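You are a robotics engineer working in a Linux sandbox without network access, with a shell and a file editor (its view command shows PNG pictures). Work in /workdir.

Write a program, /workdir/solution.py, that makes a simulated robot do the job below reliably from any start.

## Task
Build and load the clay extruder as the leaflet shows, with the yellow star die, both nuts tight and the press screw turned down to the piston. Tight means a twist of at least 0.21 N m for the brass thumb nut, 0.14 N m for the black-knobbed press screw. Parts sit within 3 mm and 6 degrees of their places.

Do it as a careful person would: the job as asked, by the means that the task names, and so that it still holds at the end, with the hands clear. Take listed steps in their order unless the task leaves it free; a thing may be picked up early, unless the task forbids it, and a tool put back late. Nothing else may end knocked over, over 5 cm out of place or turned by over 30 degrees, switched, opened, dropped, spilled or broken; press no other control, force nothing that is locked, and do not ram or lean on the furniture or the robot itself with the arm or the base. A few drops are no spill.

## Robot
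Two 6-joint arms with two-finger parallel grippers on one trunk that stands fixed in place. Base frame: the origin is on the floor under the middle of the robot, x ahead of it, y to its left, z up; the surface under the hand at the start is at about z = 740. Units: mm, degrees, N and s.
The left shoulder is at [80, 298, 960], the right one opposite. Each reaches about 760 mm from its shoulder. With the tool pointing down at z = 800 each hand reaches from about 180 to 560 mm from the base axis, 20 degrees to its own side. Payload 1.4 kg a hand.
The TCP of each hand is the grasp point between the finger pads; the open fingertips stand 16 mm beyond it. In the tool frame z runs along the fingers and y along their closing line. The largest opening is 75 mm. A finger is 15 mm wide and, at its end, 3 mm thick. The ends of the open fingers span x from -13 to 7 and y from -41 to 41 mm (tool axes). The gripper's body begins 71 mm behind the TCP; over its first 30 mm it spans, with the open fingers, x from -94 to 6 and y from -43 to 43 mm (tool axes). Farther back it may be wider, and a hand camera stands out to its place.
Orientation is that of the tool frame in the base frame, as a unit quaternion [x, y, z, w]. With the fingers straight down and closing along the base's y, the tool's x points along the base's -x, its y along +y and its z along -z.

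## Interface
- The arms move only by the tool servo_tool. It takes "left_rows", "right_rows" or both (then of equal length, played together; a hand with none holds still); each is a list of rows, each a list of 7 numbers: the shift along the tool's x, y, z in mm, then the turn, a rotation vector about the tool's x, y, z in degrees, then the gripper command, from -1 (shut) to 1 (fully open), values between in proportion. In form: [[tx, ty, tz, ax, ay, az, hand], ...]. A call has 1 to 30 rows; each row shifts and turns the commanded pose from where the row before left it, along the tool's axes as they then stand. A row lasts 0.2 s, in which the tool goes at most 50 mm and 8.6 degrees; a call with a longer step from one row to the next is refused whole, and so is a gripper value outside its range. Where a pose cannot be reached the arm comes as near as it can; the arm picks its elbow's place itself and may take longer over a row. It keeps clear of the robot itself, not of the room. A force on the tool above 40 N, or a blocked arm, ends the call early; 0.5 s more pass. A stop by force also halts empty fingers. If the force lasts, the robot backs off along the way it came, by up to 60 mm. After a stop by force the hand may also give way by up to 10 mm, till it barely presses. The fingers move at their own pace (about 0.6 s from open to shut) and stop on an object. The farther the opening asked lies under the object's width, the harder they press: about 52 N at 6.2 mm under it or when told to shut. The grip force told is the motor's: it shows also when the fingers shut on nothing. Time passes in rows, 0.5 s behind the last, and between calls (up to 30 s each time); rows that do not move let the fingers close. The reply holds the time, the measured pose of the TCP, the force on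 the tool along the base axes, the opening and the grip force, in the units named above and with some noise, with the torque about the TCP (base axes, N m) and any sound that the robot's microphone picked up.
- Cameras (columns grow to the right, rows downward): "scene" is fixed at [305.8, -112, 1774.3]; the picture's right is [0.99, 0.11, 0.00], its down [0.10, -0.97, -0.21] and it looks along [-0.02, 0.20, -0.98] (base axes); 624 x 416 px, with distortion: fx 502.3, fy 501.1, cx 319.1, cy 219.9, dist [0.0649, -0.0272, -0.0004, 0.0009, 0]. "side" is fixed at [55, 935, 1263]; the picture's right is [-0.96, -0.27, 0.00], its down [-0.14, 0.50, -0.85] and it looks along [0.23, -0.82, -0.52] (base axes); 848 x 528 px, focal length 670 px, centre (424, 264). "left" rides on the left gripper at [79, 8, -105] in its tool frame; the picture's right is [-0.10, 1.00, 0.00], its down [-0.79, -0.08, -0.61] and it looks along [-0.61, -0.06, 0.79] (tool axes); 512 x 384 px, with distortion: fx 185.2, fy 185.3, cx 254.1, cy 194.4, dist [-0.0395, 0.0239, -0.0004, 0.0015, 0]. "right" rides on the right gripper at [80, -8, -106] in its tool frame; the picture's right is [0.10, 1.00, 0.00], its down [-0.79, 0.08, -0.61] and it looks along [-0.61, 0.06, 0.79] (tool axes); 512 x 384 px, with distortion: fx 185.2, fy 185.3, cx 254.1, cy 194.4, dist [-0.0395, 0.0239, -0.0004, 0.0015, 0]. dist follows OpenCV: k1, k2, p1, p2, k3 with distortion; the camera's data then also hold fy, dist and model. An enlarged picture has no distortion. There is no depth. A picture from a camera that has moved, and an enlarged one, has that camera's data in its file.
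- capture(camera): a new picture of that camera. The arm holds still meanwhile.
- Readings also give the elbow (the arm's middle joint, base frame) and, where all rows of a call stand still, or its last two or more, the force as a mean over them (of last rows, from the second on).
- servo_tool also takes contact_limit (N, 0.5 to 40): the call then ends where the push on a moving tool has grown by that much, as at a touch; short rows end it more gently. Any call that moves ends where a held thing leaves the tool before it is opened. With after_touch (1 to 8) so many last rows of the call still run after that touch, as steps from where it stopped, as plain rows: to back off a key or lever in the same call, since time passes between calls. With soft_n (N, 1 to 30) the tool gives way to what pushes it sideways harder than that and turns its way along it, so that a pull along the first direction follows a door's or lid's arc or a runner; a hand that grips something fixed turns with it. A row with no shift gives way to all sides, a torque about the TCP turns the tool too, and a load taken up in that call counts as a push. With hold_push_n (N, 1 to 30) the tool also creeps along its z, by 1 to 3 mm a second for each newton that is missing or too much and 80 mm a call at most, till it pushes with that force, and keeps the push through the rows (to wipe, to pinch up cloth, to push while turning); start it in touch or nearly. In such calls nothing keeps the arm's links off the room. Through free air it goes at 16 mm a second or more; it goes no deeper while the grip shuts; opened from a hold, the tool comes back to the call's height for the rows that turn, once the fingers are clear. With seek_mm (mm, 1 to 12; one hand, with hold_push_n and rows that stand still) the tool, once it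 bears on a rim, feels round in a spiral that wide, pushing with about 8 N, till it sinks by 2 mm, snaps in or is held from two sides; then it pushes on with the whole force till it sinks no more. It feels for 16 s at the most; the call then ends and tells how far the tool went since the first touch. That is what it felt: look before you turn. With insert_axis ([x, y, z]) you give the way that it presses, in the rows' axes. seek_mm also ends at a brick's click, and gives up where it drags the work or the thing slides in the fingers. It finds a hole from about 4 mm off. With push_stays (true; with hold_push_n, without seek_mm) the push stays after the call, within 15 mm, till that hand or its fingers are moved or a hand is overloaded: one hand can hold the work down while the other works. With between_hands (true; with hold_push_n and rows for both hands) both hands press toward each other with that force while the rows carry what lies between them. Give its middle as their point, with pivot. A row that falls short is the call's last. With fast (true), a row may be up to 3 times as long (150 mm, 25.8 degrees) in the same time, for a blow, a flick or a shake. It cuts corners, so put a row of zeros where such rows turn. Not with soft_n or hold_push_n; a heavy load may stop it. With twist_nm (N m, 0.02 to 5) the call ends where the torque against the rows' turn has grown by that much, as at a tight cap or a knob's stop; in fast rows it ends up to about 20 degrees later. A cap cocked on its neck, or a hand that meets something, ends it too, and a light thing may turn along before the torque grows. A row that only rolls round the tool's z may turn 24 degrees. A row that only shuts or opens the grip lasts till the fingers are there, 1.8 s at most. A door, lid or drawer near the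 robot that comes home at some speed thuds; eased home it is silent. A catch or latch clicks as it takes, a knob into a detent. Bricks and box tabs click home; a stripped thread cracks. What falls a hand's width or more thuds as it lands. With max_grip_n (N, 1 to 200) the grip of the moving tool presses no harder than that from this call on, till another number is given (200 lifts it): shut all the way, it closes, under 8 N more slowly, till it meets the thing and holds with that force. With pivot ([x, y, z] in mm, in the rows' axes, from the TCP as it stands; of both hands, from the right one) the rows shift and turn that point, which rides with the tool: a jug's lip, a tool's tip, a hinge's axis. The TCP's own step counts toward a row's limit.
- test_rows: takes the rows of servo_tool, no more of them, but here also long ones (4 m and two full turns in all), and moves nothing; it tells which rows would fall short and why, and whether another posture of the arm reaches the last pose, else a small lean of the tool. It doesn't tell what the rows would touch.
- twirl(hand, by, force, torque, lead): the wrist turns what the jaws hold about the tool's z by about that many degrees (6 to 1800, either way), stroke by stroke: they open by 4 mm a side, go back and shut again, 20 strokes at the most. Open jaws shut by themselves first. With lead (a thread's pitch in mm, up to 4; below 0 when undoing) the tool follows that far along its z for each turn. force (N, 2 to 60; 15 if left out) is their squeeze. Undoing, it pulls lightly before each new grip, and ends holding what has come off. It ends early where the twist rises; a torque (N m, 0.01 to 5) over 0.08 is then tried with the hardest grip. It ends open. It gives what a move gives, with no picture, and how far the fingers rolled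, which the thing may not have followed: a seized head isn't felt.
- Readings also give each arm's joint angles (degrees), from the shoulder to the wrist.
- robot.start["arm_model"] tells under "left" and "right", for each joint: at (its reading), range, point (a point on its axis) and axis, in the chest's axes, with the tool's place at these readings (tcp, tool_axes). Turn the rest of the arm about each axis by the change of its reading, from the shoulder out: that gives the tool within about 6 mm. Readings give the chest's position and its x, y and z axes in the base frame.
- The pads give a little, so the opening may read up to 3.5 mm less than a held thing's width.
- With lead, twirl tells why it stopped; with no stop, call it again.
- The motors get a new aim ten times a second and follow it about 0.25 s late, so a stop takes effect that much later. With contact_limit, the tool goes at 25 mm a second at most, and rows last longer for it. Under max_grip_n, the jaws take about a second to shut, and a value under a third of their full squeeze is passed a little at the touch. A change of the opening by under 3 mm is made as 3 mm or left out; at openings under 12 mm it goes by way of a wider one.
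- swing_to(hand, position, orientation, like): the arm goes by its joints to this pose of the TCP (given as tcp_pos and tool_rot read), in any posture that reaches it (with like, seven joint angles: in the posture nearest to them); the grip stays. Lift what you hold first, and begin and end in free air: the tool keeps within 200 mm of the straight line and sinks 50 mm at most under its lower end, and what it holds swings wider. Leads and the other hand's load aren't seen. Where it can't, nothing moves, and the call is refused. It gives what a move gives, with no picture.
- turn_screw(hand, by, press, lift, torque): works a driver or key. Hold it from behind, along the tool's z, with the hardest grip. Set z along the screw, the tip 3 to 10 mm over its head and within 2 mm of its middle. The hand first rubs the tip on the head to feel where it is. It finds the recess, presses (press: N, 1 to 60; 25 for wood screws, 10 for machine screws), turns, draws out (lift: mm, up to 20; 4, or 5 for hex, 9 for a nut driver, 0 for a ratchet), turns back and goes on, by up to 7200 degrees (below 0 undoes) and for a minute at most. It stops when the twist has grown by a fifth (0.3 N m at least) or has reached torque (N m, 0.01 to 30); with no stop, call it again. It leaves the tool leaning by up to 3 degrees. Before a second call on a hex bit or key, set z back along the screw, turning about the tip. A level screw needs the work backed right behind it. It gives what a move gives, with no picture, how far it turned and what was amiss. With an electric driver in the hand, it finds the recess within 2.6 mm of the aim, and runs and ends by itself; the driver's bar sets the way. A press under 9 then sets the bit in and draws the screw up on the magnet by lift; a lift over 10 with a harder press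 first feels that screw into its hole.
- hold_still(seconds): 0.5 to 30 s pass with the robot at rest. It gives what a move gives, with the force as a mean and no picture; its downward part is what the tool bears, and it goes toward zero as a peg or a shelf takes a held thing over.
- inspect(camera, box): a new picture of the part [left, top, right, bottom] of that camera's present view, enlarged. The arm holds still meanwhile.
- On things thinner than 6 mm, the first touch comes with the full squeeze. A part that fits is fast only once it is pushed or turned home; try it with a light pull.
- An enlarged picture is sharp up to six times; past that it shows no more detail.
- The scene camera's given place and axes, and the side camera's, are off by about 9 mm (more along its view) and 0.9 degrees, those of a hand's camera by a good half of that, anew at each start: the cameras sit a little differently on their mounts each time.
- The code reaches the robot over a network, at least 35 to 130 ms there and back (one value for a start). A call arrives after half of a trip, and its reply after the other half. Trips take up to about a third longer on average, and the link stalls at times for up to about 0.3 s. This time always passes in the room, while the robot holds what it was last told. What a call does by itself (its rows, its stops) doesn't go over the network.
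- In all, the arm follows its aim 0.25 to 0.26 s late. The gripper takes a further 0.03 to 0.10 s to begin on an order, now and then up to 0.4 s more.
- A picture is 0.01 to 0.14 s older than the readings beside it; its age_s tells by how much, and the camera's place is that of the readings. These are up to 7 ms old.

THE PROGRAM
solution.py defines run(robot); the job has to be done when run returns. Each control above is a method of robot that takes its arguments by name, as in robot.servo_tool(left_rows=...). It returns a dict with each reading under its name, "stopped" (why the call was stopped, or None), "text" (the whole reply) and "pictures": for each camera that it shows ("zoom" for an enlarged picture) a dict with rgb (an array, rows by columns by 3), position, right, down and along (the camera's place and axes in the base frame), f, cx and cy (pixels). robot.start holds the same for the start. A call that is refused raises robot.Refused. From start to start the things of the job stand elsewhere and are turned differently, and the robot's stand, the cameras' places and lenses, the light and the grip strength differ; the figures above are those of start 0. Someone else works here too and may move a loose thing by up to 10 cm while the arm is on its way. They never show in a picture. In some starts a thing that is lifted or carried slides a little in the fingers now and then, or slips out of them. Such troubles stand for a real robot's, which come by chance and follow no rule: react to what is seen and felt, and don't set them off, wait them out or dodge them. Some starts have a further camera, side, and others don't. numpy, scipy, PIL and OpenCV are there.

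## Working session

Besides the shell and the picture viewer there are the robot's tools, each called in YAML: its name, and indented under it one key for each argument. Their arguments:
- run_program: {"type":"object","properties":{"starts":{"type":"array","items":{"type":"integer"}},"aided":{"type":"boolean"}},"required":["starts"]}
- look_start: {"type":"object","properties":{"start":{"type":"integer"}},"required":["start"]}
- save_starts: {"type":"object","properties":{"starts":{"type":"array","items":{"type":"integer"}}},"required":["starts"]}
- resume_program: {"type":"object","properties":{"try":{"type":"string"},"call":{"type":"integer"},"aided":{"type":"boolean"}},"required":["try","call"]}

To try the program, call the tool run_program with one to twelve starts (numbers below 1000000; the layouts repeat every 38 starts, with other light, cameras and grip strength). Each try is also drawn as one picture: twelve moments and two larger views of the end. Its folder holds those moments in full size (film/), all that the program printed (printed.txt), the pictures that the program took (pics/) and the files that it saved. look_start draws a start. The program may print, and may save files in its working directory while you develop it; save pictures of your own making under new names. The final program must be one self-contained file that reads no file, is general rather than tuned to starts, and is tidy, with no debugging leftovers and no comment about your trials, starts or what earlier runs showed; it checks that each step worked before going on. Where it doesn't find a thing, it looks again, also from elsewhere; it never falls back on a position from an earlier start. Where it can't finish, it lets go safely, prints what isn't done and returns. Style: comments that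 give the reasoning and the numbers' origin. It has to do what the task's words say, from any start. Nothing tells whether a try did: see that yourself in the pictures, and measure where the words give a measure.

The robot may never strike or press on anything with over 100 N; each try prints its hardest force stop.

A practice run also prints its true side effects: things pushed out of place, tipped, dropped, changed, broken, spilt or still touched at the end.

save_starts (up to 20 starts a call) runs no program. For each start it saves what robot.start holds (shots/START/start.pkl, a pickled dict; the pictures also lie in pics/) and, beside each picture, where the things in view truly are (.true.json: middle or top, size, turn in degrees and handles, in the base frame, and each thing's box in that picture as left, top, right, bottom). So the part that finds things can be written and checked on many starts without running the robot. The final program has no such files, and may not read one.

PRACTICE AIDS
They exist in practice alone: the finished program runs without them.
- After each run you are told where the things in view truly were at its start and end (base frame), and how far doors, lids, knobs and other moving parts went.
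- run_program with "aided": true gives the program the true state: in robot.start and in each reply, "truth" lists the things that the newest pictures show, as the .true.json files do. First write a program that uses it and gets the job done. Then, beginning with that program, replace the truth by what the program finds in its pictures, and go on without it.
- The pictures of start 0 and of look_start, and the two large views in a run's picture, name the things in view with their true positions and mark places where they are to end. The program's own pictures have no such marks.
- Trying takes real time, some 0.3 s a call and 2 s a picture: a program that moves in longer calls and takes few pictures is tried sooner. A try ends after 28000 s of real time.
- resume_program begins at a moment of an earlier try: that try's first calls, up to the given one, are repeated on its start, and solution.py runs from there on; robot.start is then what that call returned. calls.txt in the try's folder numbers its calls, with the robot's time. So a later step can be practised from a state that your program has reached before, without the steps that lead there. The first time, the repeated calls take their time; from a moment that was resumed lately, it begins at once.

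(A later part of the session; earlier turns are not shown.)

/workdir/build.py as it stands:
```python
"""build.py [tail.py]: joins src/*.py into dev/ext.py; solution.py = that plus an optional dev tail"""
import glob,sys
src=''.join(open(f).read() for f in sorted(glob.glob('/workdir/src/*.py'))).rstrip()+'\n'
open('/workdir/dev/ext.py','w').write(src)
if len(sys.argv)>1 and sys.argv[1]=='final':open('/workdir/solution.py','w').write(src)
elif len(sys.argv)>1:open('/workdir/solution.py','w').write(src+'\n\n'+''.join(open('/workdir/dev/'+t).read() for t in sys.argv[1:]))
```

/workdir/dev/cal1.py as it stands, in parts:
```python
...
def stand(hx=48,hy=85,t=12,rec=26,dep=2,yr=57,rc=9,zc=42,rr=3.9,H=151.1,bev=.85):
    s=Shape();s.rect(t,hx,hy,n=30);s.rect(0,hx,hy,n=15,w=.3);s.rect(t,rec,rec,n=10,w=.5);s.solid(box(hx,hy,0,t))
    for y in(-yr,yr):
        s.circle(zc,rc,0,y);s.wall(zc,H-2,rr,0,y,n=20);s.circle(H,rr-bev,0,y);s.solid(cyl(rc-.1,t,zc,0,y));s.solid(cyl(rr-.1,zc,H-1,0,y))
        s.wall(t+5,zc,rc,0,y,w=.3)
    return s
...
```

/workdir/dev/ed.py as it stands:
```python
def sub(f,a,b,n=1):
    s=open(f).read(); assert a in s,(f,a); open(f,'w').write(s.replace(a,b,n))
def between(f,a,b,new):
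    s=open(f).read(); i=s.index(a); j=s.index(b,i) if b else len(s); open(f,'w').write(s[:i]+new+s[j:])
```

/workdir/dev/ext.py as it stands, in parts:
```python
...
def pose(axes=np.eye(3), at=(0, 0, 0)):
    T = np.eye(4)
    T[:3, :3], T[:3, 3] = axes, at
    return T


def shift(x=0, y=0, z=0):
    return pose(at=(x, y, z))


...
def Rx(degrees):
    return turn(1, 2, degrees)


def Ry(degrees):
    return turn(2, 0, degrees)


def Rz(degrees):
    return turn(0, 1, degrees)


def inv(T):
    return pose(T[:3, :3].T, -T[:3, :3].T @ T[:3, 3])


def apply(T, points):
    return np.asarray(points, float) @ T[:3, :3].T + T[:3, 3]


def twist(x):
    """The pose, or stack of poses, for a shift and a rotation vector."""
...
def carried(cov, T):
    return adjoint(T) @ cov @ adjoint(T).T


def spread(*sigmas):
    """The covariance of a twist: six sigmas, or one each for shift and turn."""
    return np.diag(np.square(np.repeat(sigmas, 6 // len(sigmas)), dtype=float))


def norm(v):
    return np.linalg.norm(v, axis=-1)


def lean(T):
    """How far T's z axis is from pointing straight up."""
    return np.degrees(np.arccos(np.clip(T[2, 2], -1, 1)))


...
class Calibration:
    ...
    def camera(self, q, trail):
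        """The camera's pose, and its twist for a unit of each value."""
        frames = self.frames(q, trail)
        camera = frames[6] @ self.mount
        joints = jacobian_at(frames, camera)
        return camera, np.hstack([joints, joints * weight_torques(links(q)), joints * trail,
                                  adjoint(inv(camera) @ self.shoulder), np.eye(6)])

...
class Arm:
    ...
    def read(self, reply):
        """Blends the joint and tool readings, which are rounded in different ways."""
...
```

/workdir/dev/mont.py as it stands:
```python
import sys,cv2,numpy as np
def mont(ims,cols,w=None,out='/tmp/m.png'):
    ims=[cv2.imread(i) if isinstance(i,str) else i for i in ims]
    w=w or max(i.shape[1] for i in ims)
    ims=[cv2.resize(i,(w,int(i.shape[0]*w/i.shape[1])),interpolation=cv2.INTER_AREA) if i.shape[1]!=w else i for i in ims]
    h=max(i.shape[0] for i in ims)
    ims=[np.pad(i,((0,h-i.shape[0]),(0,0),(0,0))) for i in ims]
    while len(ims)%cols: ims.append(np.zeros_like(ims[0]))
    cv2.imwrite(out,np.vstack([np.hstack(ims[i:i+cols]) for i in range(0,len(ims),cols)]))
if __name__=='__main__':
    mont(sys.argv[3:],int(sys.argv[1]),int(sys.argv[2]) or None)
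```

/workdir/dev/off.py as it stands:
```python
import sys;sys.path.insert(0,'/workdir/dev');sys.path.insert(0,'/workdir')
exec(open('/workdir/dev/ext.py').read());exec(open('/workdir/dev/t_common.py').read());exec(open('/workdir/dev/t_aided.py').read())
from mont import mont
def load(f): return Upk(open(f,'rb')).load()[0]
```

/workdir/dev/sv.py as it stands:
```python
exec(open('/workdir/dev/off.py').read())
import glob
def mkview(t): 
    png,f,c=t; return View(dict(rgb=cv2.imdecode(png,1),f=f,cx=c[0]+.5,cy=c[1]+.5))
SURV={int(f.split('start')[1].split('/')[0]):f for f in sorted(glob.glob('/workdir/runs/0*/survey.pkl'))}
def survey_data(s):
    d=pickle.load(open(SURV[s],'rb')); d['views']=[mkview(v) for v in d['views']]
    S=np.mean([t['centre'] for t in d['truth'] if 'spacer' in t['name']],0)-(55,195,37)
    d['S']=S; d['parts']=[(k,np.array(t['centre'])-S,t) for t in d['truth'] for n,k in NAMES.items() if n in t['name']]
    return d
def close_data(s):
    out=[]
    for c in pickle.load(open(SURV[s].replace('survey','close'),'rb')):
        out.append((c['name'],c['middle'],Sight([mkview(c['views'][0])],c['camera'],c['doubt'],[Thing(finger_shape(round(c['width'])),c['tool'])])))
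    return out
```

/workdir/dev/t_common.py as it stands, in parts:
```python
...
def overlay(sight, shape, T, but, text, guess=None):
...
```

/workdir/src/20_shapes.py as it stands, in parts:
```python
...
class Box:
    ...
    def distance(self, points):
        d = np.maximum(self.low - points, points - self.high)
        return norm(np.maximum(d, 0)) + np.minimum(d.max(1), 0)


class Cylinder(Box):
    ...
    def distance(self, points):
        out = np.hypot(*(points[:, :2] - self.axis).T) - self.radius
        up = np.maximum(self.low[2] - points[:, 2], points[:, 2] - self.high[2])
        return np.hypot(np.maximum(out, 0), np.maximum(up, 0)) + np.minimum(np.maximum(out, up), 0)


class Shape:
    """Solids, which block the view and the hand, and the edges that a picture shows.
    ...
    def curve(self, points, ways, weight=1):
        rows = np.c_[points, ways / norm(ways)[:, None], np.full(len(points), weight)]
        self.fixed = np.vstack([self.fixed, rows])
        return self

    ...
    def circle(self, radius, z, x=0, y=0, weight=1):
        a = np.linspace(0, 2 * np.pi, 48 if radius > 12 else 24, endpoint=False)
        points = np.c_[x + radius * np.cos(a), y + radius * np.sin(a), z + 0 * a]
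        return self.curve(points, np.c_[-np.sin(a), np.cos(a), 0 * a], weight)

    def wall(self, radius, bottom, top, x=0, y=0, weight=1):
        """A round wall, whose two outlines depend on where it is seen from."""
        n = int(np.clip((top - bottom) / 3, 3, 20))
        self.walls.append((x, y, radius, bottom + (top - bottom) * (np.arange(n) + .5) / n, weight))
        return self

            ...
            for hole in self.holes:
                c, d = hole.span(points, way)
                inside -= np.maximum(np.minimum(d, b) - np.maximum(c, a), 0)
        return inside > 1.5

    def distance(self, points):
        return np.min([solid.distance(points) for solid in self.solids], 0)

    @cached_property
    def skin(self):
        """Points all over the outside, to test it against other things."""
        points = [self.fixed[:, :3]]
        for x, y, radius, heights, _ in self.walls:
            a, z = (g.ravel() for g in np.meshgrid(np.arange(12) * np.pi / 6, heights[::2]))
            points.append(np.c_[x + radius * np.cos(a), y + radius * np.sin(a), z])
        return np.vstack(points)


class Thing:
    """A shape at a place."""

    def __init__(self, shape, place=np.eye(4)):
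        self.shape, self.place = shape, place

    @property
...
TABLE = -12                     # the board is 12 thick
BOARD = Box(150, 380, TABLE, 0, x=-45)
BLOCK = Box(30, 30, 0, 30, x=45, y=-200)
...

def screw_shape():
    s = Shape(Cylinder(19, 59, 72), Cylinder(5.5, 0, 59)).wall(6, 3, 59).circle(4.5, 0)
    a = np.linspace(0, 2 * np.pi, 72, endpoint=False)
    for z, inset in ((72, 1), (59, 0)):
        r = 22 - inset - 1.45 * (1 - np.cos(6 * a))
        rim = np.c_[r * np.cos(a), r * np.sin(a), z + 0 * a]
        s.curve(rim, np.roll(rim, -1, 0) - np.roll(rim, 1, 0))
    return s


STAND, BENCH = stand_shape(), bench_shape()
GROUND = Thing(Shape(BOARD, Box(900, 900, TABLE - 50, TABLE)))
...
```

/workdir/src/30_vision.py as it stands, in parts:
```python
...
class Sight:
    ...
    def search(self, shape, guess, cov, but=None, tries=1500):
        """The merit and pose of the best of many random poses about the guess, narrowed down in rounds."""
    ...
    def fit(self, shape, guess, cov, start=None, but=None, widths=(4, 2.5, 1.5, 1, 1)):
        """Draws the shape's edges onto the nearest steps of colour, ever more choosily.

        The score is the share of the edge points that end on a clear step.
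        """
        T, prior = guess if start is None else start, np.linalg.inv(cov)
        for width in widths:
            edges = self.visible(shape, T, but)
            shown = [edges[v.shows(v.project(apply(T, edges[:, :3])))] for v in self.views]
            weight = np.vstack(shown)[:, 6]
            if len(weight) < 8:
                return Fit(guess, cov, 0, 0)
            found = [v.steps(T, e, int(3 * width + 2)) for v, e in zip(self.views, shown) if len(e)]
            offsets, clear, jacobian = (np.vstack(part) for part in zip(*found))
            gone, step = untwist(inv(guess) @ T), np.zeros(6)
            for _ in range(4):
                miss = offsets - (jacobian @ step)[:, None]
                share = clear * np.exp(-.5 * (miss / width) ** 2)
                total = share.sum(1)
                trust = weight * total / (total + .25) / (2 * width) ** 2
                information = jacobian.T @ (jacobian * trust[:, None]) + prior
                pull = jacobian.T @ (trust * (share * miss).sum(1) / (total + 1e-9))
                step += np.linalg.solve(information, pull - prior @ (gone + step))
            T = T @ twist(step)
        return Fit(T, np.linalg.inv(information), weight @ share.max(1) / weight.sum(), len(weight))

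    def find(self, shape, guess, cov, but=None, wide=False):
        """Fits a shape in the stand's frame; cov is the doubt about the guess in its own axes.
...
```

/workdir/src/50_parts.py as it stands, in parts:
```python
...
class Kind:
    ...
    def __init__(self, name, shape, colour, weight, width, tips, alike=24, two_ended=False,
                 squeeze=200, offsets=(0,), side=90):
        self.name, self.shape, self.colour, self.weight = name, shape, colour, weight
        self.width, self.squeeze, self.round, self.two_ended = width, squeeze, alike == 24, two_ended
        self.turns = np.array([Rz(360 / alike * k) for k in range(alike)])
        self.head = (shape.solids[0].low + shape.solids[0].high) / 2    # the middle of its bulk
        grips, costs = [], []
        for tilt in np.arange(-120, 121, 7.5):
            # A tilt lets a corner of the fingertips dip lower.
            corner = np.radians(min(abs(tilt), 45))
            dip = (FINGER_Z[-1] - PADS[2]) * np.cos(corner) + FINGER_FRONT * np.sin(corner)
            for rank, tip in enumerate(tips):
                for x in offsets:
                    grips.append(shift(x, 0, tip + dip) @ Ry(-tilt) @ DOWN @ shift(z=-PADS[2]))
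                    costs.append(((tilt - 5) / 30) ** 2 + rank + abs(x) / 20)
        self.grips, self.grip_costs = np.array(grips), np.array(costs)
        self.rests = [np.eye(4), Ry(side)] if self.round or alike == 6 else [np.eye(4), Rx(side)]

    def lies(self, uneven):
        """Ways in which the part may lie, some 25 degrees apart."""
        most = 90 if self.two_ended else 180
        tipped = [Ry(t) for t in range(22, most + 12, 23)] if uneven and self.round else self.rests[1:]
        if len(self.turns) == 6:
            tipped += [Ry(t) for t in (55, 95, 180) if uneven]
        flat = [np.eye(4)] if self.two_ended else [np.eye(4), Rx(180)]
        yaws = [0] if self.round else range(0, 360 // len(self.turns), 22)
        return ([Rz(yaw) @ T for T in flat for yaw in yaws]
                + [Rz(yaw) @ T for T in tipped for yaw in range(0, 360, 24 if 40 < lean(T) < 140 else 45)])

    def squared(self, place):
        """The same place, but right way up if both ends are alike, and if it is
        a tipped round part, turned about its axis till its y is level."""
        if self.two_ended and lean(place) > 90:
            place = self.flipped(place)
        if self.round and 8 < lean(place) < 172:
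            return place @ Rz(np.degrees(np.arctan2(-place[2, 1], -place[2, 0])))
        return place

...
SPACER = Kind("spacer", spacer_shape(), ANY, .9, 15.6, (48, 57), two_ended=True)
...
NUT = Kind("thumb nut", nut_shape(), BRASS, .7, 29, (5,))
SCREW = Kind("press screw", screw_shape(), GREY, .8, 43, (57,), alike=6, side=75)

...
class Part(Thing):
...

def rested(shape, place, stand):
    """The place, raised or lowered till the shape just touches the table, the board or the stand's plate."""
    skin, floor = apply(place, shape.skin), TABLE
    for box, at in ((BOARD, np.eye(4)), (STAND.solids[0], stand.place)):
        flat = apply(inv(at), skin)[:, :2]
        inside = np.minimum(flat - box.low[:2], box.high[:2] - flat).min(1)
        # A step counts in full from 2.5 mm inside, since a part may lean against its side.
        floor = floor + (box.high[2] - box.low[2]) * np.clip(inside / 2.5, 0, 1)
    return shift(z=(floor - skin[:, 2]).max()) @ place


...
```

```bash
cd /workdir && python3 build.py t_common.py && (python3 dev/tsv.py 0 1 2 3 4 5 6 7 > /tmp/a.txt & python3 dev/tsv.py 10 11 13 14 15 16 18 19 > /tmp/b.txt; wait; cat /tmp/a.txt /tmp/b.txt); python3 dev/mont.py 2 1600 /tmp/sv0.png /tmp/sv1.png /tmp/sv15.png /tmp/sv16.png
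```

```text
0 46 29 7 11.1s 1 yellow star die 0.66 e[-0. -0.  3.] tilt 6/0 | thumb nut 0.94 e[ 1. -1.  1.] tilt 8/0 | spacer 0.80 e[ 5. 19. -0.] tilt 27/0 | press screw 0.52 e[-413.  532.   11.] tilt 99/74
1 65 40 19 17.2s 1 white tile 0.76 e[-1.  0.  5.] tilt 14/0 | press screw 0.66 e[-395.  596.   12.] tilt 102/74
2 62 39 17 16.3s 2 die holder 0.69 e[-2.  0.  0.] tilt 173/0 | white tile 0.73 e[-0.  0.  3.] tilt 9/0 | press screw 0.52 e[-271.   94.    5.] tilt 111/74
3 69 39 21 19.6s 2 yellow star die 0.79 e[ 0. -0.  5.] tilt 11/0 | thumb nut 0.74 e[1. 1. 2.] tilt 5/0 | press screw 0.51 e[-299.  534.    5.] tilt 110/74
4 52 36 12 15.0s 1 yellow star die 0.75 e[0. 0. 4.] tilt 9/0 | clay slug 0.48 e[ -70. -503.   13.] tilt 85/0
5 49 30 10 12.3s 2 die holder 0.83 e[1. 0. 1.] tilt 176/0 | white tile 0.82 e[0. 0. 2.] tilt 6/0 | spacer 0.92 e[1. 5. 1.] tilt 7/0 | spacer 0.90 e[1. 8. 0.] tilt 12/0 | press screw 0.70 e[-340. -395.    1.] tilt 103/74
6 58 38 17 15.7s 1 die holder 0.90 e[-0.  0.  1.] tilt 176/0 | yellow star die 0.74 e[-0. -0.  3.] tilt 7/0 | spacer 0.93 e[3. 5. 1.] tilt 9/0 | spacer 0.89 e[3. 8. 0.] tilt 12/0 | press screw 0.55 e[-303.  661.   -0.] tilt 100/74
7 62 35 14 16.0s 2 die holder 0.76 e[0. 0. 2.] tilt 174/0
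{'die holder': (np.float64(0.69), 0.78), 'yoke': (np.float64(0.82), 0.85), 'barrel': (np.float64(0.7), 0.77), 'white tile': (np.float64(0.71), 0.74), 'yellow star die': (np.float64(0.66), 0.69), 'clay slug': (np.float64(0.48), 0.65), 'thumb nut': (np.float64(0.72), 0.82), 'spacer': (np.float64(0.68), 0.76), 'piston': (np.float64(0.58), 0.64), 'press screw': (np.float64(0.51), 0.54)}
10 67 34 12 15.4s 2 die holder 0.82 e[ 0. -1.  2.] tilt 178/0 | yellow star die 0.77 e[ 0. -0.  6.] tilt 10/0 | piston 0.67 e[-171.  286.    3.] tilt 70/28 | press screw 0.47 e[-260.  144.    2.] tilt 104/74
11 57 34 12 13.7s 2 die holder 0.72 e[-0.  1. -1.] tilt 165/16 | thumb nut 0.84 e[ 0. -1.  2.] tilt 12/0 | spacer 0.88 e[13. 14. -2.] tilt 26/0 | press screw 0.60 e[-3.  1.  3.] tilt 71/74
13 63 38 19 12.2s 2 spacer 0.85 e[ 5. 11.  1.] tilt 18/0 | spacer 0.66 e[-289. -333.  -12.] tilt 8/0 | press screw 0.44 e[-266.  301.   -1.] tilt 98/74
14 57 36 15 17.4s 2 spacer 0.86 e[11. 11.  0.] tilt 23/0 | spacer 0.87 e[11.  9.  0.] tilt 20/0 | piston 0.59 e[101. 311.   7.] tilt 89/0 | press screw 0.64 e[-0. -2. -1.] tilt 68/74
15 69 44 22 19.9s 2 white tile 0.76 e[-0. -0.  3.] tilt 6/0 | thumb nut 0.77 e[-6. -2.  7.] tilt 82/90 | press screw 0.52 e[  9. -68.   9.] tilt 94/74
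16 52 31 13 21.3s 2 clay slug 0.60 e[  71. -498.   -0.] tilt 84/0 | thumb nut 0.63 e[-1.  7.  2.] tilt 109/90 | spacer 0.84 e[11.  8.  0.] tilt 20/0 | spacer 0.84 e[11. 11.  0.] tilt 22/0 | piston 0.64 e[314. 187.   1.] tilt 89/31 | press screw 0.48 e[-183.  425.   -5.] tilt 89/74
18 57 37 17 19.6s 2 die holder 0.69 e[-0.  0.  1.] tilt 178/0 | press screw 0.53 e[-360.  -56.   13.] tilt 113/86
19 83 57 33 21.0s 1 thumb nut 0.88 e[-1. -1.  2.] tilt 10/0 | press screw 0.57 e[-354. -111.   -0.] tilt 100/74
{'die holder': (np.float64(0.69), 0.82), 'yoke': (np.float64(0.83), 0.84), 'barrel': (np.float64(0.75), 0.77), 'white tile': (np.float64(0.62), 0.71), 'yellow star die': (np.float64(0.6), 0.71), 'clay slug': (np.float64(0.59), 0.63), 'thumb nut': (np.float64(0.63), 0.82), 'spacer': (np.float64(0.63), 0.83), 'piston': (np.float64(0.56), 0.61), 'press screw': (np.float64(0.44), 0.52)}
```

View /tmp/m.png

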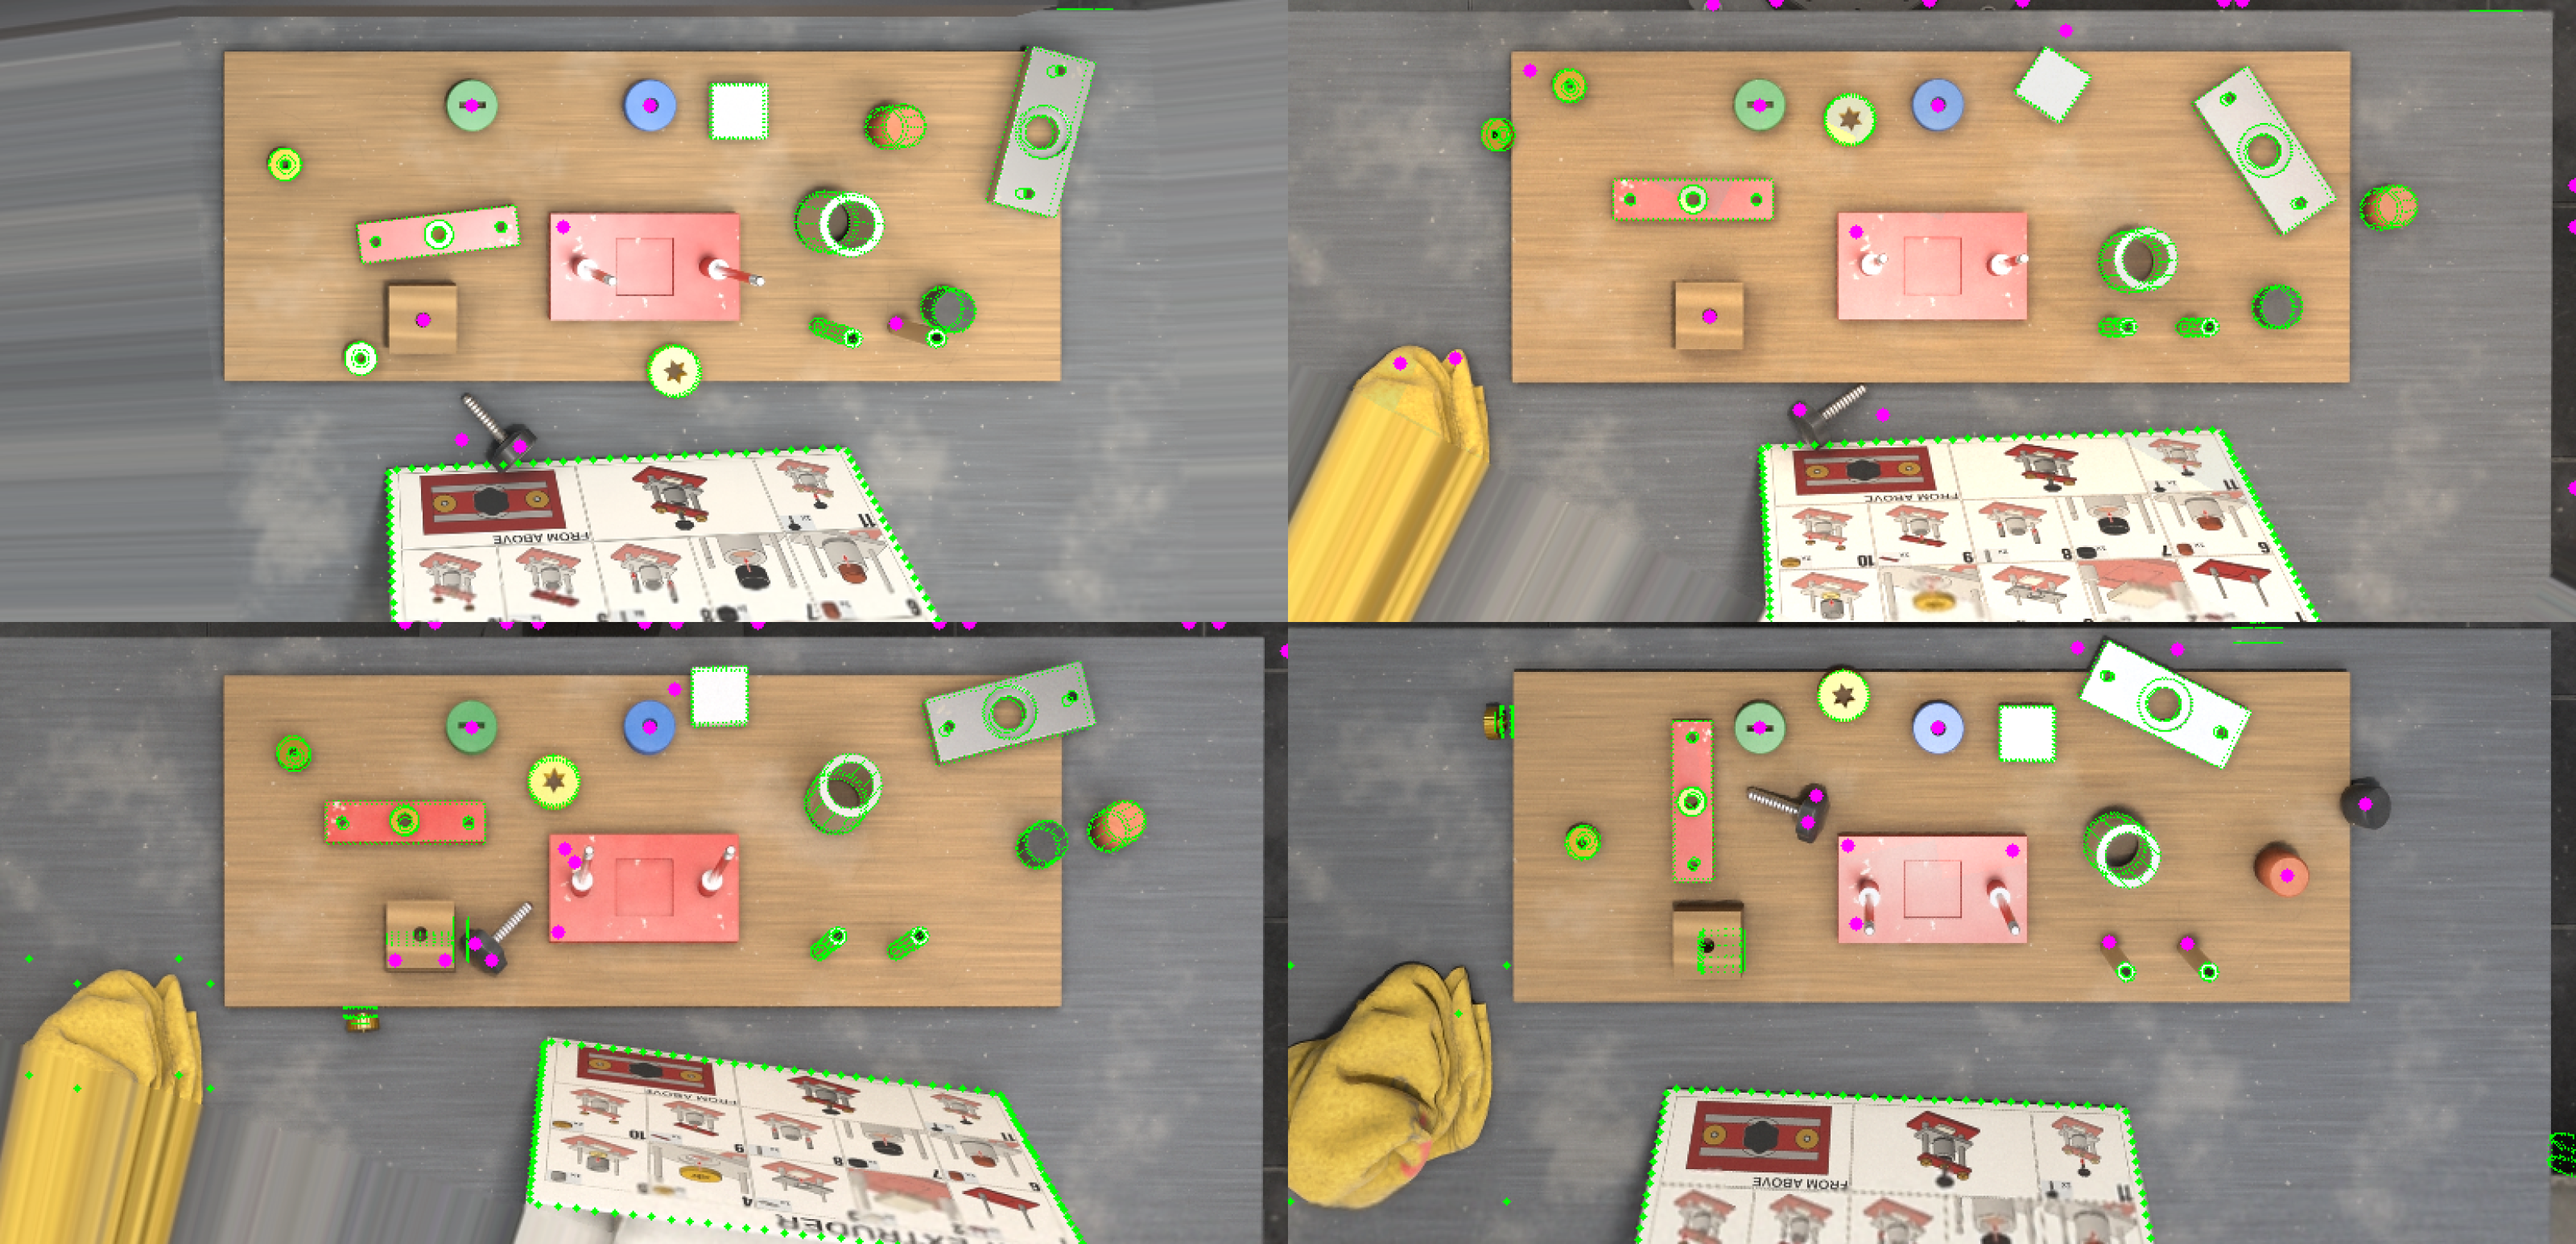

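```bash
cd /workdir && cat > /tmp/x.py <<'E'
exec(open('/workdir/dev/sv.py').read())
fs=[]
for s in (1,3,6,7,10,11,13,14,15,16,18,19):
    for name,mid,sight in close_data(s):
        if 'screw' in name:
            f=f'/tmp/sc{s}.png'; cv2.imwrite(f,sight.views[0].rgb[...,::-1]); fs.append(f); print(s,mid)
open('/tmp/fs','w').write(' '.join(fs))
E
python3 /tmp/x.py; python3 dev/mont.py 4 500 $(cat /tmp/fs)
```

```text
1 [129. -87.   3.]
3 [  38. -138.   15.]
6 [  37. -150.   15.]
7 [  98. -211.   15.]
10 [  -4. -129.   15.]
11 [89. 59. 15.]
13 [  11. -143.   15.]
14 [ 156. -214.    3.]
15 [  39. -126.   15.]
16 [ -75. -133.   15.]
18 [ 101. -126.    8.]
19 [  88. -146.   15.]
```

View /tmp/m.png

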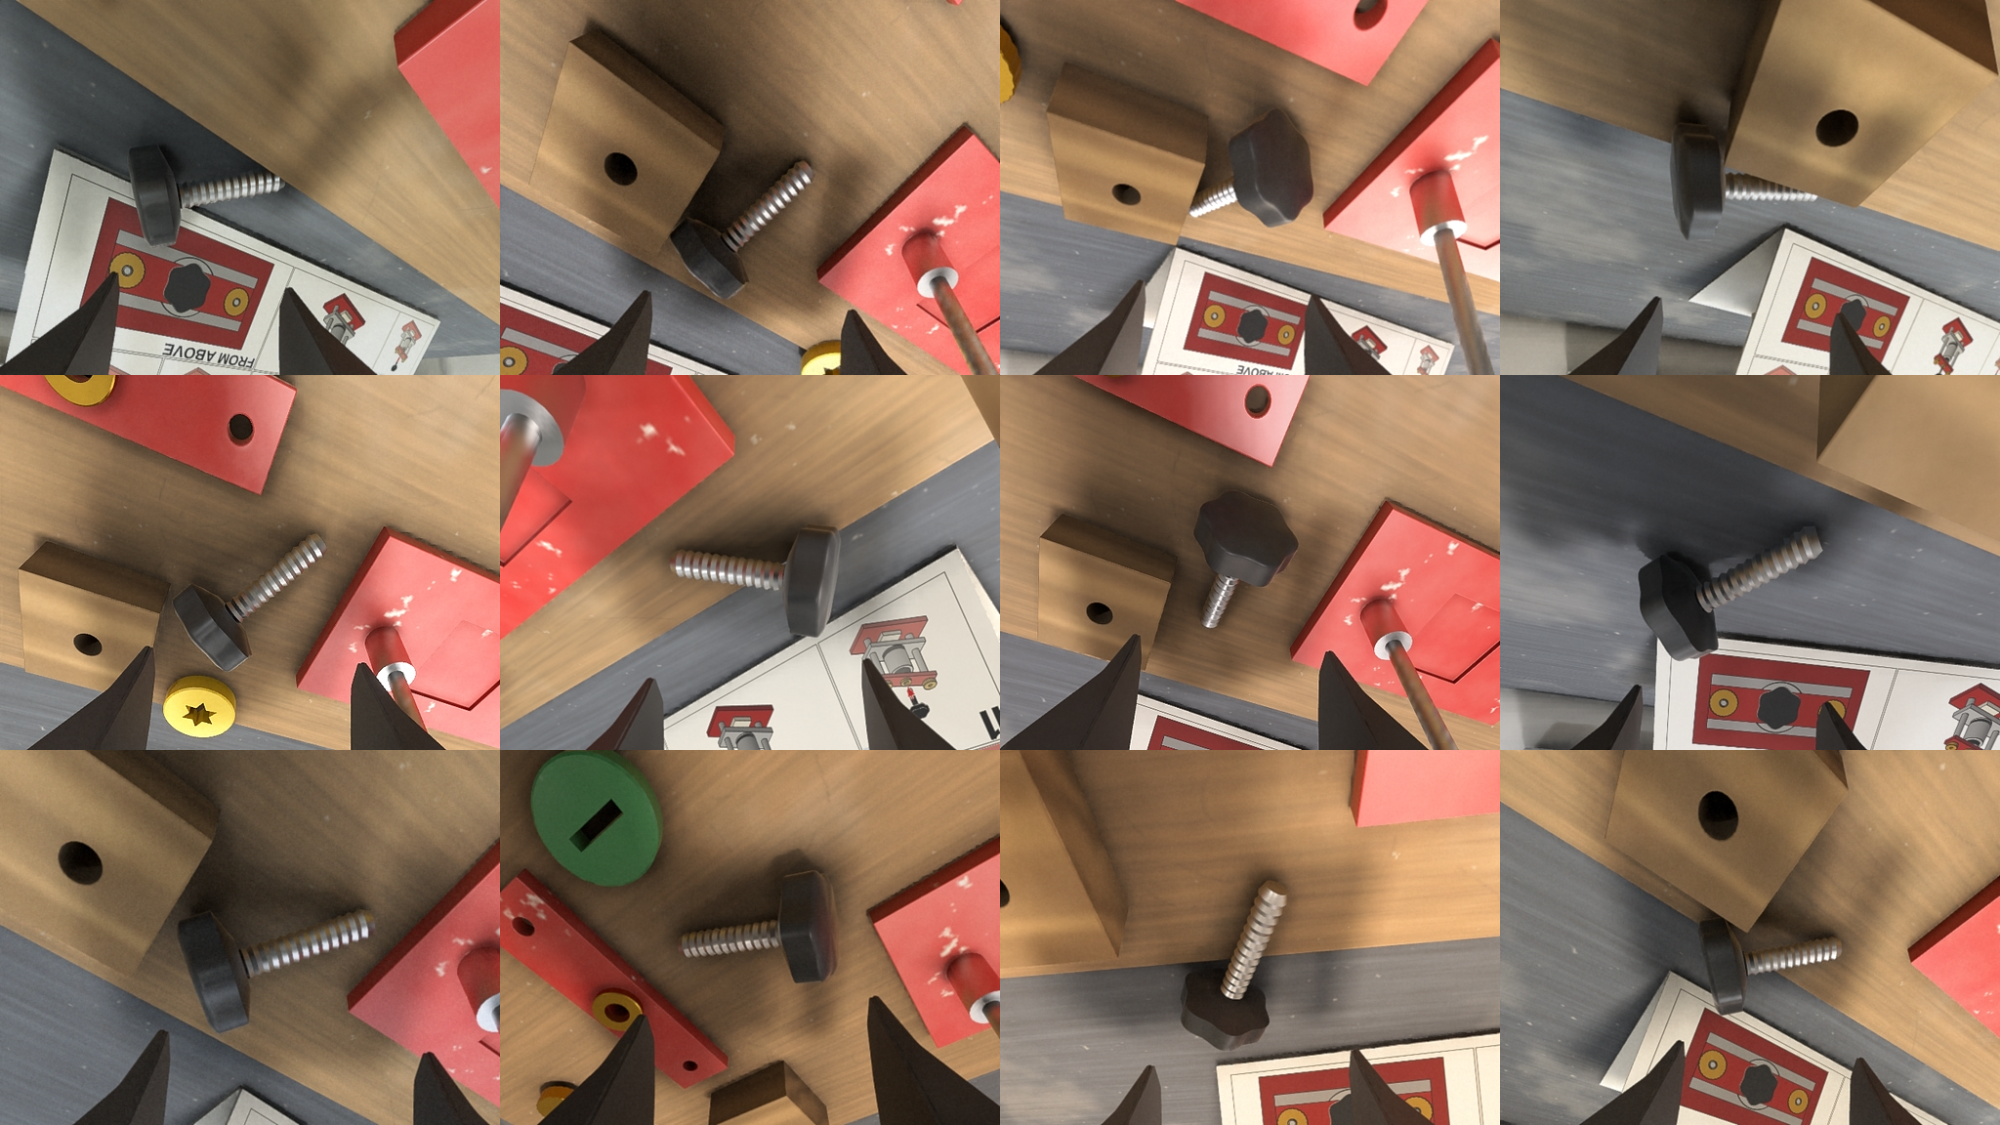

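```bash
cd /workdir && cat > /tmp/e.py <<'E'
exec(open('dev/ed.py').read())
f='src/50_parts.py'
between(f,'    def lies(self, uneven):','    def squared','''    @cached_property
    def lies(self):
        """Ways in which the part may lie, some 25 degrees apart: upright first."""
        yaws = [0] if self.round else range(0, 360 // len(self.turns), 20)
        flat = [np.eye(4)] if self.two_ended else [np.eye(4), Rx(180)]
        return ([Rz(yaw) @ T for T in flat for yaw in yaws]
                + [Rz(yaw) @ self.side for yaw in range(0, 180 if self.two_ended else 360, 22)])

    @cached_property
    def inside(self):
        """Points all through the part's bulk."""
        bulk = self.shape.solids[0]
        points = np.random.default_rng(0).uniform(bulk.low, bulk.high, (300, 3))
        return points[np.all([bulk.distance(points) < -1, *(h.distance(points) > 1 for h in self.shape.holes)], 0)]

''')
sub(f,'''        self.rests = [np.eye(4), Ry(side)] if self.round or alike == 6 else [np.eye(4), Rx(side)]
''','''        self.side = Rx(90) if side is None else side
        self.centre = self.head if centre is None else np.array([0, 0, centre])     # of mass
''')
sub(f,'offsets=(0,), side=90):','offsets=(0,), side=None, centre=None):')
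sub(f,'alike=6, side=75)','alike=6, side=Rx(74), centre=42)')
between(f,'\ndef rested(',None,'''def floor_under(points, stand):
    """The height of the table, the board or the stand's plate under each point."""
    floor = TABLE
    for box, at in ((BOARD, np.eye(4)), (STAND.solids[0], stand.place)):
        flat = apply(inv(at), points)[..., :2]
        inside = np.minimum(flat - box.low[:2], box.high[:2] - flat).min(-1)
        # A step counts in full from 2.5 mm inside, since a part may lean against its side.
        floor = floor + (box.high[2] - box.low[2]) * np.clip(inside / 2.5, 0, 1)
    return floor


def settled(kind, place, stand):
    """The place after the part has tipped about its centre of mass till it can sink no further."""
    centre = apply(place, kind.centre)
    axes = place[:3, :3]
    tips = np.array([(0, 0, 0, x, y, 0) for x in (0, -1, 1) for y in (0, -1, 1)])
    for size in (4, 1, .25):
        for _ in range(12):
            tried = twist(size * tips)[:, :3, :3] @ axes
            skin = (kind.shape.skin - kind.centre) @ tried.transpose(0, 2, 1) + centre
            lifts = (floor_under(skin, stand) - skin[..., 2]).max(1)
            best = (lifts + .001 * norm(tips)).argmin()
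            axes = tried[best]
            if best == 0:
                break
    return pose(axes, centre - axes @ kind.centre + (0, 0, lifts[best]))


def uneven(kind, spot, stand):
    """Whether a part there may lie across an edge of the board or of the stand's plate."""
    a = np.arange(16) * np.pi / 8
    return np.ptp(floor_under(spot + kind.shape.reach * np.c_[np.cos(a), np.sin(a), 0 * a], stand)) > 1


def evidence(found):
    """Chance alone puts about three in ten edge points on a step."""
    return (found.score - .3) * found.count


def locate(sight, kind, spot, lies, stand, slack=4, sway=1, tries=200):
    """Fits a part that is seen toward the spot, lying in one of the given ways.

    The spot is the middle of the bulk's top or, for a tipped part, of the bulk itself.
    """
    shape, eye, to_camera = kind.shape, sight.camera[:3, 3], inv(sight.camera)

    def lay(place, point, through):
        """Slides the point along its line of sight till the part rests."""
        height = through[2]
        for _ in range(3):
            aim = eye + (through - eye) * (eye[2] - height) / (eye[2] - through[2])
            place = settled(kind, shift(*aim - apply(place, point)) @ place, stand)
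            height = apply(place, point)[2]
        return place

    def doubt(place, along, tilt, yaw):
        level = inv(place) @ shift(*apply(place, kind.head))
        cov = carried(spread(along, along, tilt / 4, tilt, tilt, yaw), level) + spread(.05, .05)
        if kind.round:      # a turn about its own axis changes nothing
            cov[5], cov[:, 5], cov[5, 5] = 0, 0, .01
        elif 45 < lean(place) < 135 and len(kind.turns) == 6:
            cov[5, 5] += 8 ** 2
        return cov

    places, rough = [], uneven(kind, spot, stand)
    for axes in lies:
        flat = lean(axes) % 180 < 1
        point = kind.head + flat * axes[2, :3] * (shape.solids[0].high - kind.head)[2]
        found = []
        for off in [(0, 0, 0)] + rough * [(7, 7, 0), (-7, -7, 0), (7, -7, 0), (-7, 7, 0)]:
            place = lay(axes, point, spot + off)
            if all(norm(place[:3, 2] - other[:3, 2]) > .15 for other in found):
                found.append(place)
        places += found
    ranked = []
    for place in places:
        cov = doubt(place, slack + 2 * rough, sway if lean(place) % 180 < 1 else 3, 9)
        if kind is SPACER and lean(place) > 45:     # a lying tube's spot may be either end
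            cov[2, 2] += 25 ** 2
        ranked.append(sight.search(shape, to_camera @ place, cov, tries=tries))
    fits = []
    for _, place in sorted(ranked, key=lambda pair: -pair[0])[:4]:
        place = sight.camera @ place
        place = lay(place, kind.head, apply(place, kind.head))
        found = sight.find(shape, place, doubt(place, 2, sway if lean(place) % 180 < 1 else 3 * sway, 5))
        fits.append(found._replace(pose=kind.squared(found.pose)))
    return max(fits, key=evidence)
''')
sub('src/30_vision.py','weight.sum(), len(weight))','weight.sum(), weight.sum())')
between('src/20_shapes.py','def screw_shape','STAND, BENCH','''def screw_shape(bottom=58, bevel=70, top=72.5, radius=22, lobes=1.45, inset=1.8, shaft=5.8, tip=4.5):
    s = Shape(Cylinder(radius - 2 * lobes, bottom, top), Cylinder(shaft - .5, 0, bottom))
    s.wall(shaft, 2, bottom - 2).circle(tip, 0).wall(radius - .5, bottom, bevel, weight=.5)
    a = np.linspace(0, 2 * np.pi, 60, endpoint=False)
    for z, less in ((top, inset), (bevel, 0), (bottom, 0)):
        r = radius - less - lobes * (1 - np.cos(6 * a))
        rim = np.c_[r * np.cos(a), r * np.sin(a), z + 0 * a]
        s.curve(rim, np.roll(rim, -1, 0) - np.roll(rim, 1, 0), weight=.5)
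    return s


''')
E
python3 /tmp/e.py; python3 build.py t_common.py; cat > dev/tcl.py <<'E'
exec(open('/workdir/dev/sv.py').read())
want=sys.argv[1]; ims=[]; keep=[]
for s in map(int,sys.argv[2:]) if sys.argv[2:] else (1,3,6,7,10,11,13,14,15,16,18,19):
    d=survey_data(s); out=[]
    for name,mid,sight in close_data(s):
        if want!='all' and want not in name: continue
        k=next(k for k in NAMES.values() if k.name==name); st=Thing(STAND); sight.hiders+= [st,Thing(Shape(BLOCK)),GROUND][:2]
        kk,c,tr=min([x for x in d['parts'] if x[0] is k],key=lambda x:norm(x[1]-mid)); t=time.process_time()
        if k is SCREW: c=apply(shift(*c)@Rz(tr['yaw'])@Ry(tr['tilt']),(0,0,0))
        f=locate(sight,k,c+(0,0,0 if tr['tilt']>60 else tr['size'][2]/2),k.lies,st,slack=16 if k is SCREW else 4,tries=600 if k is SCREW else 200)
        p=Part(k,f.pose); e=p.middle-c; tl=lean(p.place)
        if want!='all' or norm(e)>3 or abs(tl-tr['tilt'])>2 or f.score<.45:
            out.append(f"{k.name} {f.score:.2f} e{e.round(1)} tilt {tl:.0f}/{tr['tilt']} {time.process_time()-t:.1f}s")
            fn=f'/tmp/cl{len(ims)}.png'; cv2.imwrite(fn,overlay(sight,k.shape,f.pose,None,f'{s} {f.score:.2f}')); ims.append(fn)
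        keep.append((s,name,f.pose))
    print(s,' | '.join(out),flush=True)
pickle.dump(keep,open(f'/tmp/keep_{want}.pkl','wb')); os.system('python3 /workdir/dev/mont.py 4 500 '+' '.join(ims))
E
python3 dev/tcl.py screw
```

```text
Traceback (most recent call last):
  File "/workdir/dev/tcl.py", line 10, in <module>
    f=locate(sight,k,c+(0,0,0 if tr['tilt']>60 else tr['size'][2]/2),k.lies,st,slack=16 if k is SCREW else 4,tries=600 if k is SCREW else 200)
  File "<string>", line 1052, in locate
TypeError: can't multiply sequence by non-int of type 'numpy.bool'
```

View /tmp/m.png

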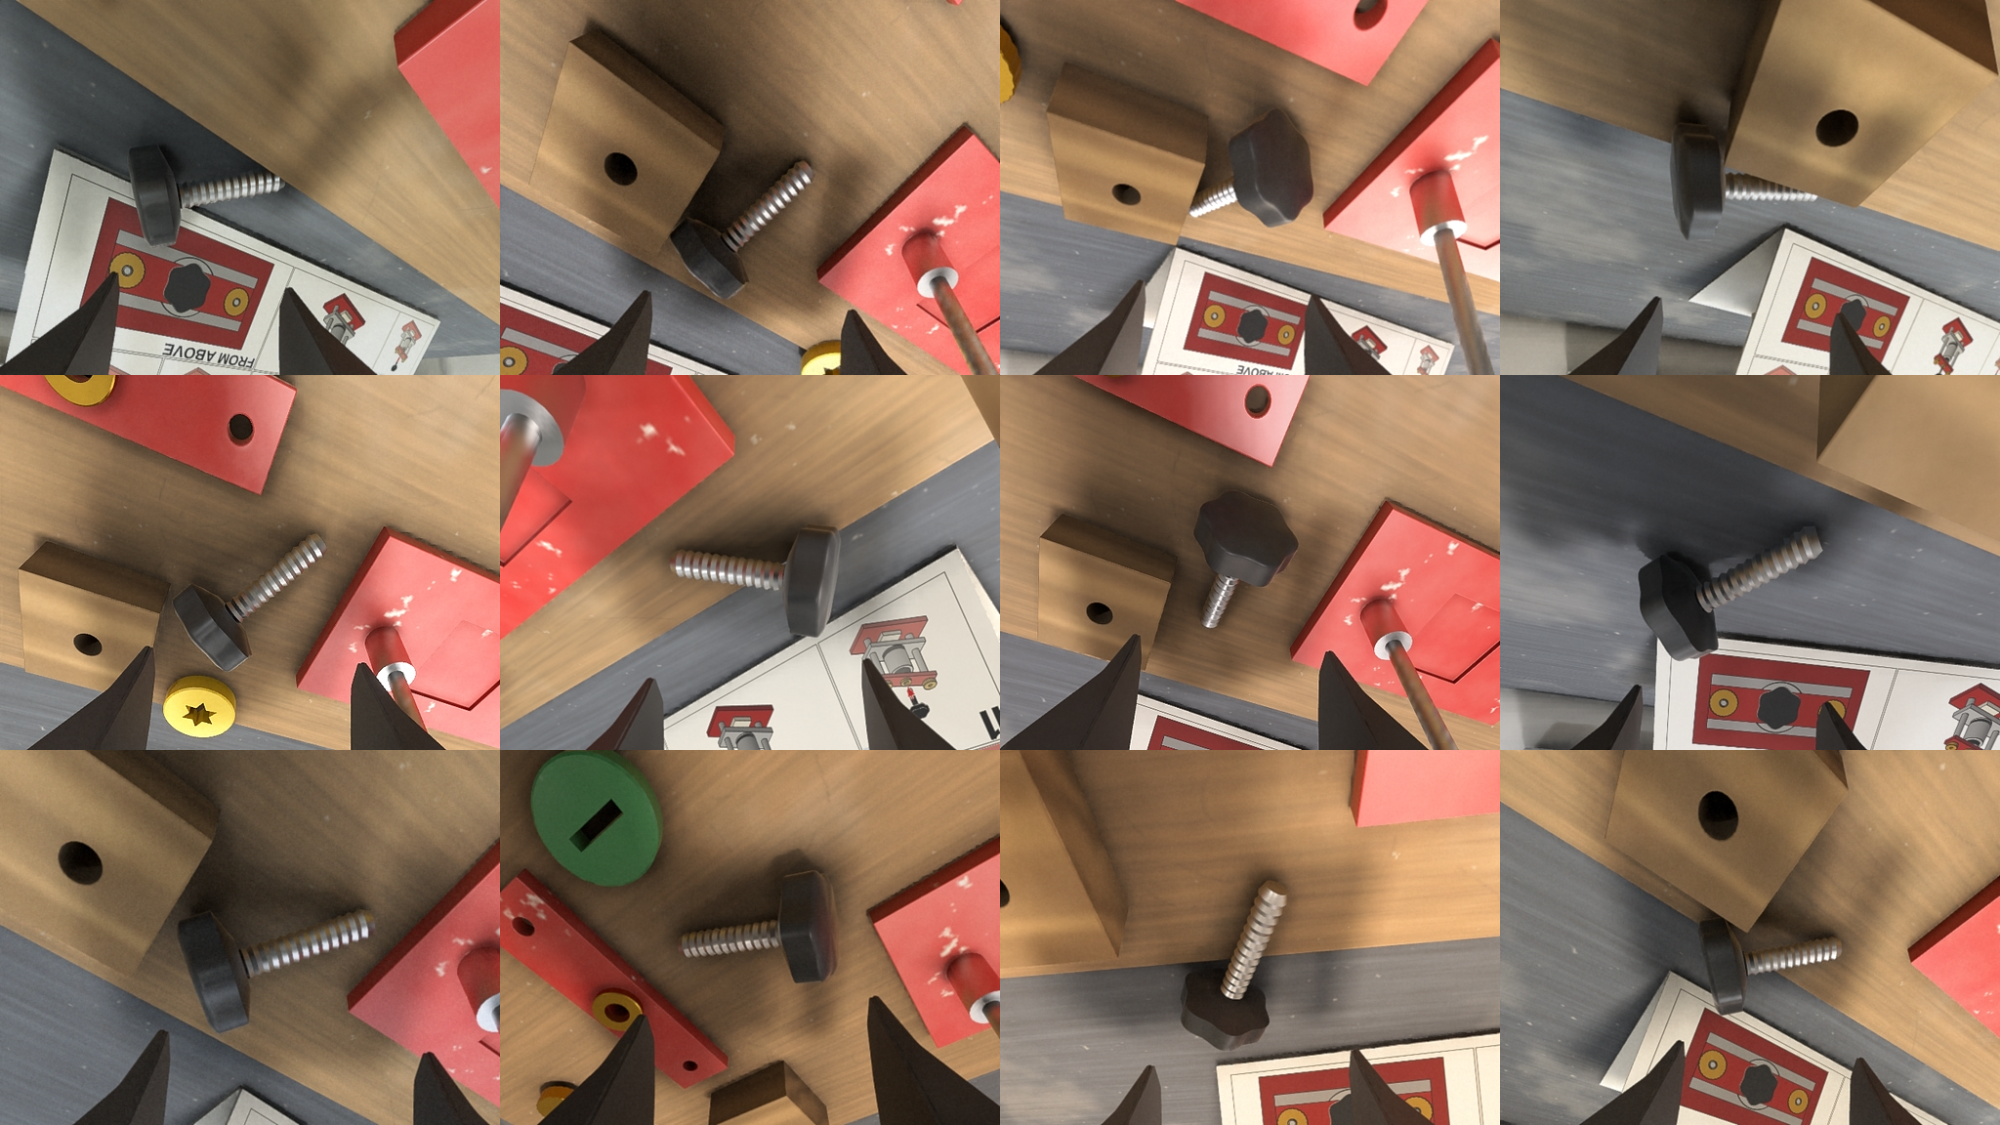

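```bash
cd /workdir && cat > /tmp/e.py <<'E'
exec(open('dev/ed.py').read())
f='src/50_parts.py'
sub(f,"[(0, 0, 0)] + rough * [(7, 7, 0), (-7, -7, 0), (7, -7, 0), (-7, 7, 0)]","[(0, 0, 0), (7, 7, 0), (-7, -7, 0), (7, -7, 0), (-7, 7, 0)][:5 if rough else 1]")
between(f,"        if kind.round:      # a turn","        return cov","""        if kind.round:
            cov[5], cov[:, 5], cov[5, 5] = 0, 0, kind.spin ** 2
""")
sub(f,"side=None, centre=None):","side=90, centre=None, spin=.1):")
sub(f,"        self.side = Rx(90) if side is None else side\n","        self.side, self.spin = Rx(side), spin\n")
sub(f,"alike=6, side=Rx(74), centre=42)","side=74, centre=42, spin=15)")
sub(f,"if self.round and 8 < lean(place) < 172:","if self.round and self.spin < 1 and 8 < lean(place) < 172:")
E
python3 /tmp/e.py; python3 build.py t_common.py; python3 dev/tcl.py screw
```

```text
1 press screw 0.38 e[22.1 37.5 -1.1] tilt 74/74 1.8s
3 press screw 0.45 e[ 1.2 -1.4  0.2] tilt 74/74 0.7s
6 press screw 0.35 e[ 2.2  2.9 -2.3] tilt 71/74 0.7s
7 press screw 0.36 e[-5.  -1.1  0.1] tilt 75/74 1.4s
10 press screw 0.41 e[-0.4 -1.2 -0.4] tilt 76/74 1.3s
11 press screw 0.46 e[ 5.3 -1.8 -4.6] tilt 74/74 1.6s
13 press screw 0.37 e[ 1.1 -0.5 -1.5] tilt 72/74 0.8s
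14 press screw 0.47 e[ 1.1 -3.6  1.9] tilt 74/74 0.7s
15 press screw 0.38 e[ 3.2  0.6 -3.4] tilt 72/74 1.4s
16 press screw 0.39 e[ 1.5 -0.8 -2.7] tilt 72/74 0.8s
18 press screw 0.48 e[ 0.5 -0.4  1.3] tilt 86/86 1.6s
19 press screw 0.42 e[ 1.5 -0.6 -2.8] tilt 75/74 1.3s
```

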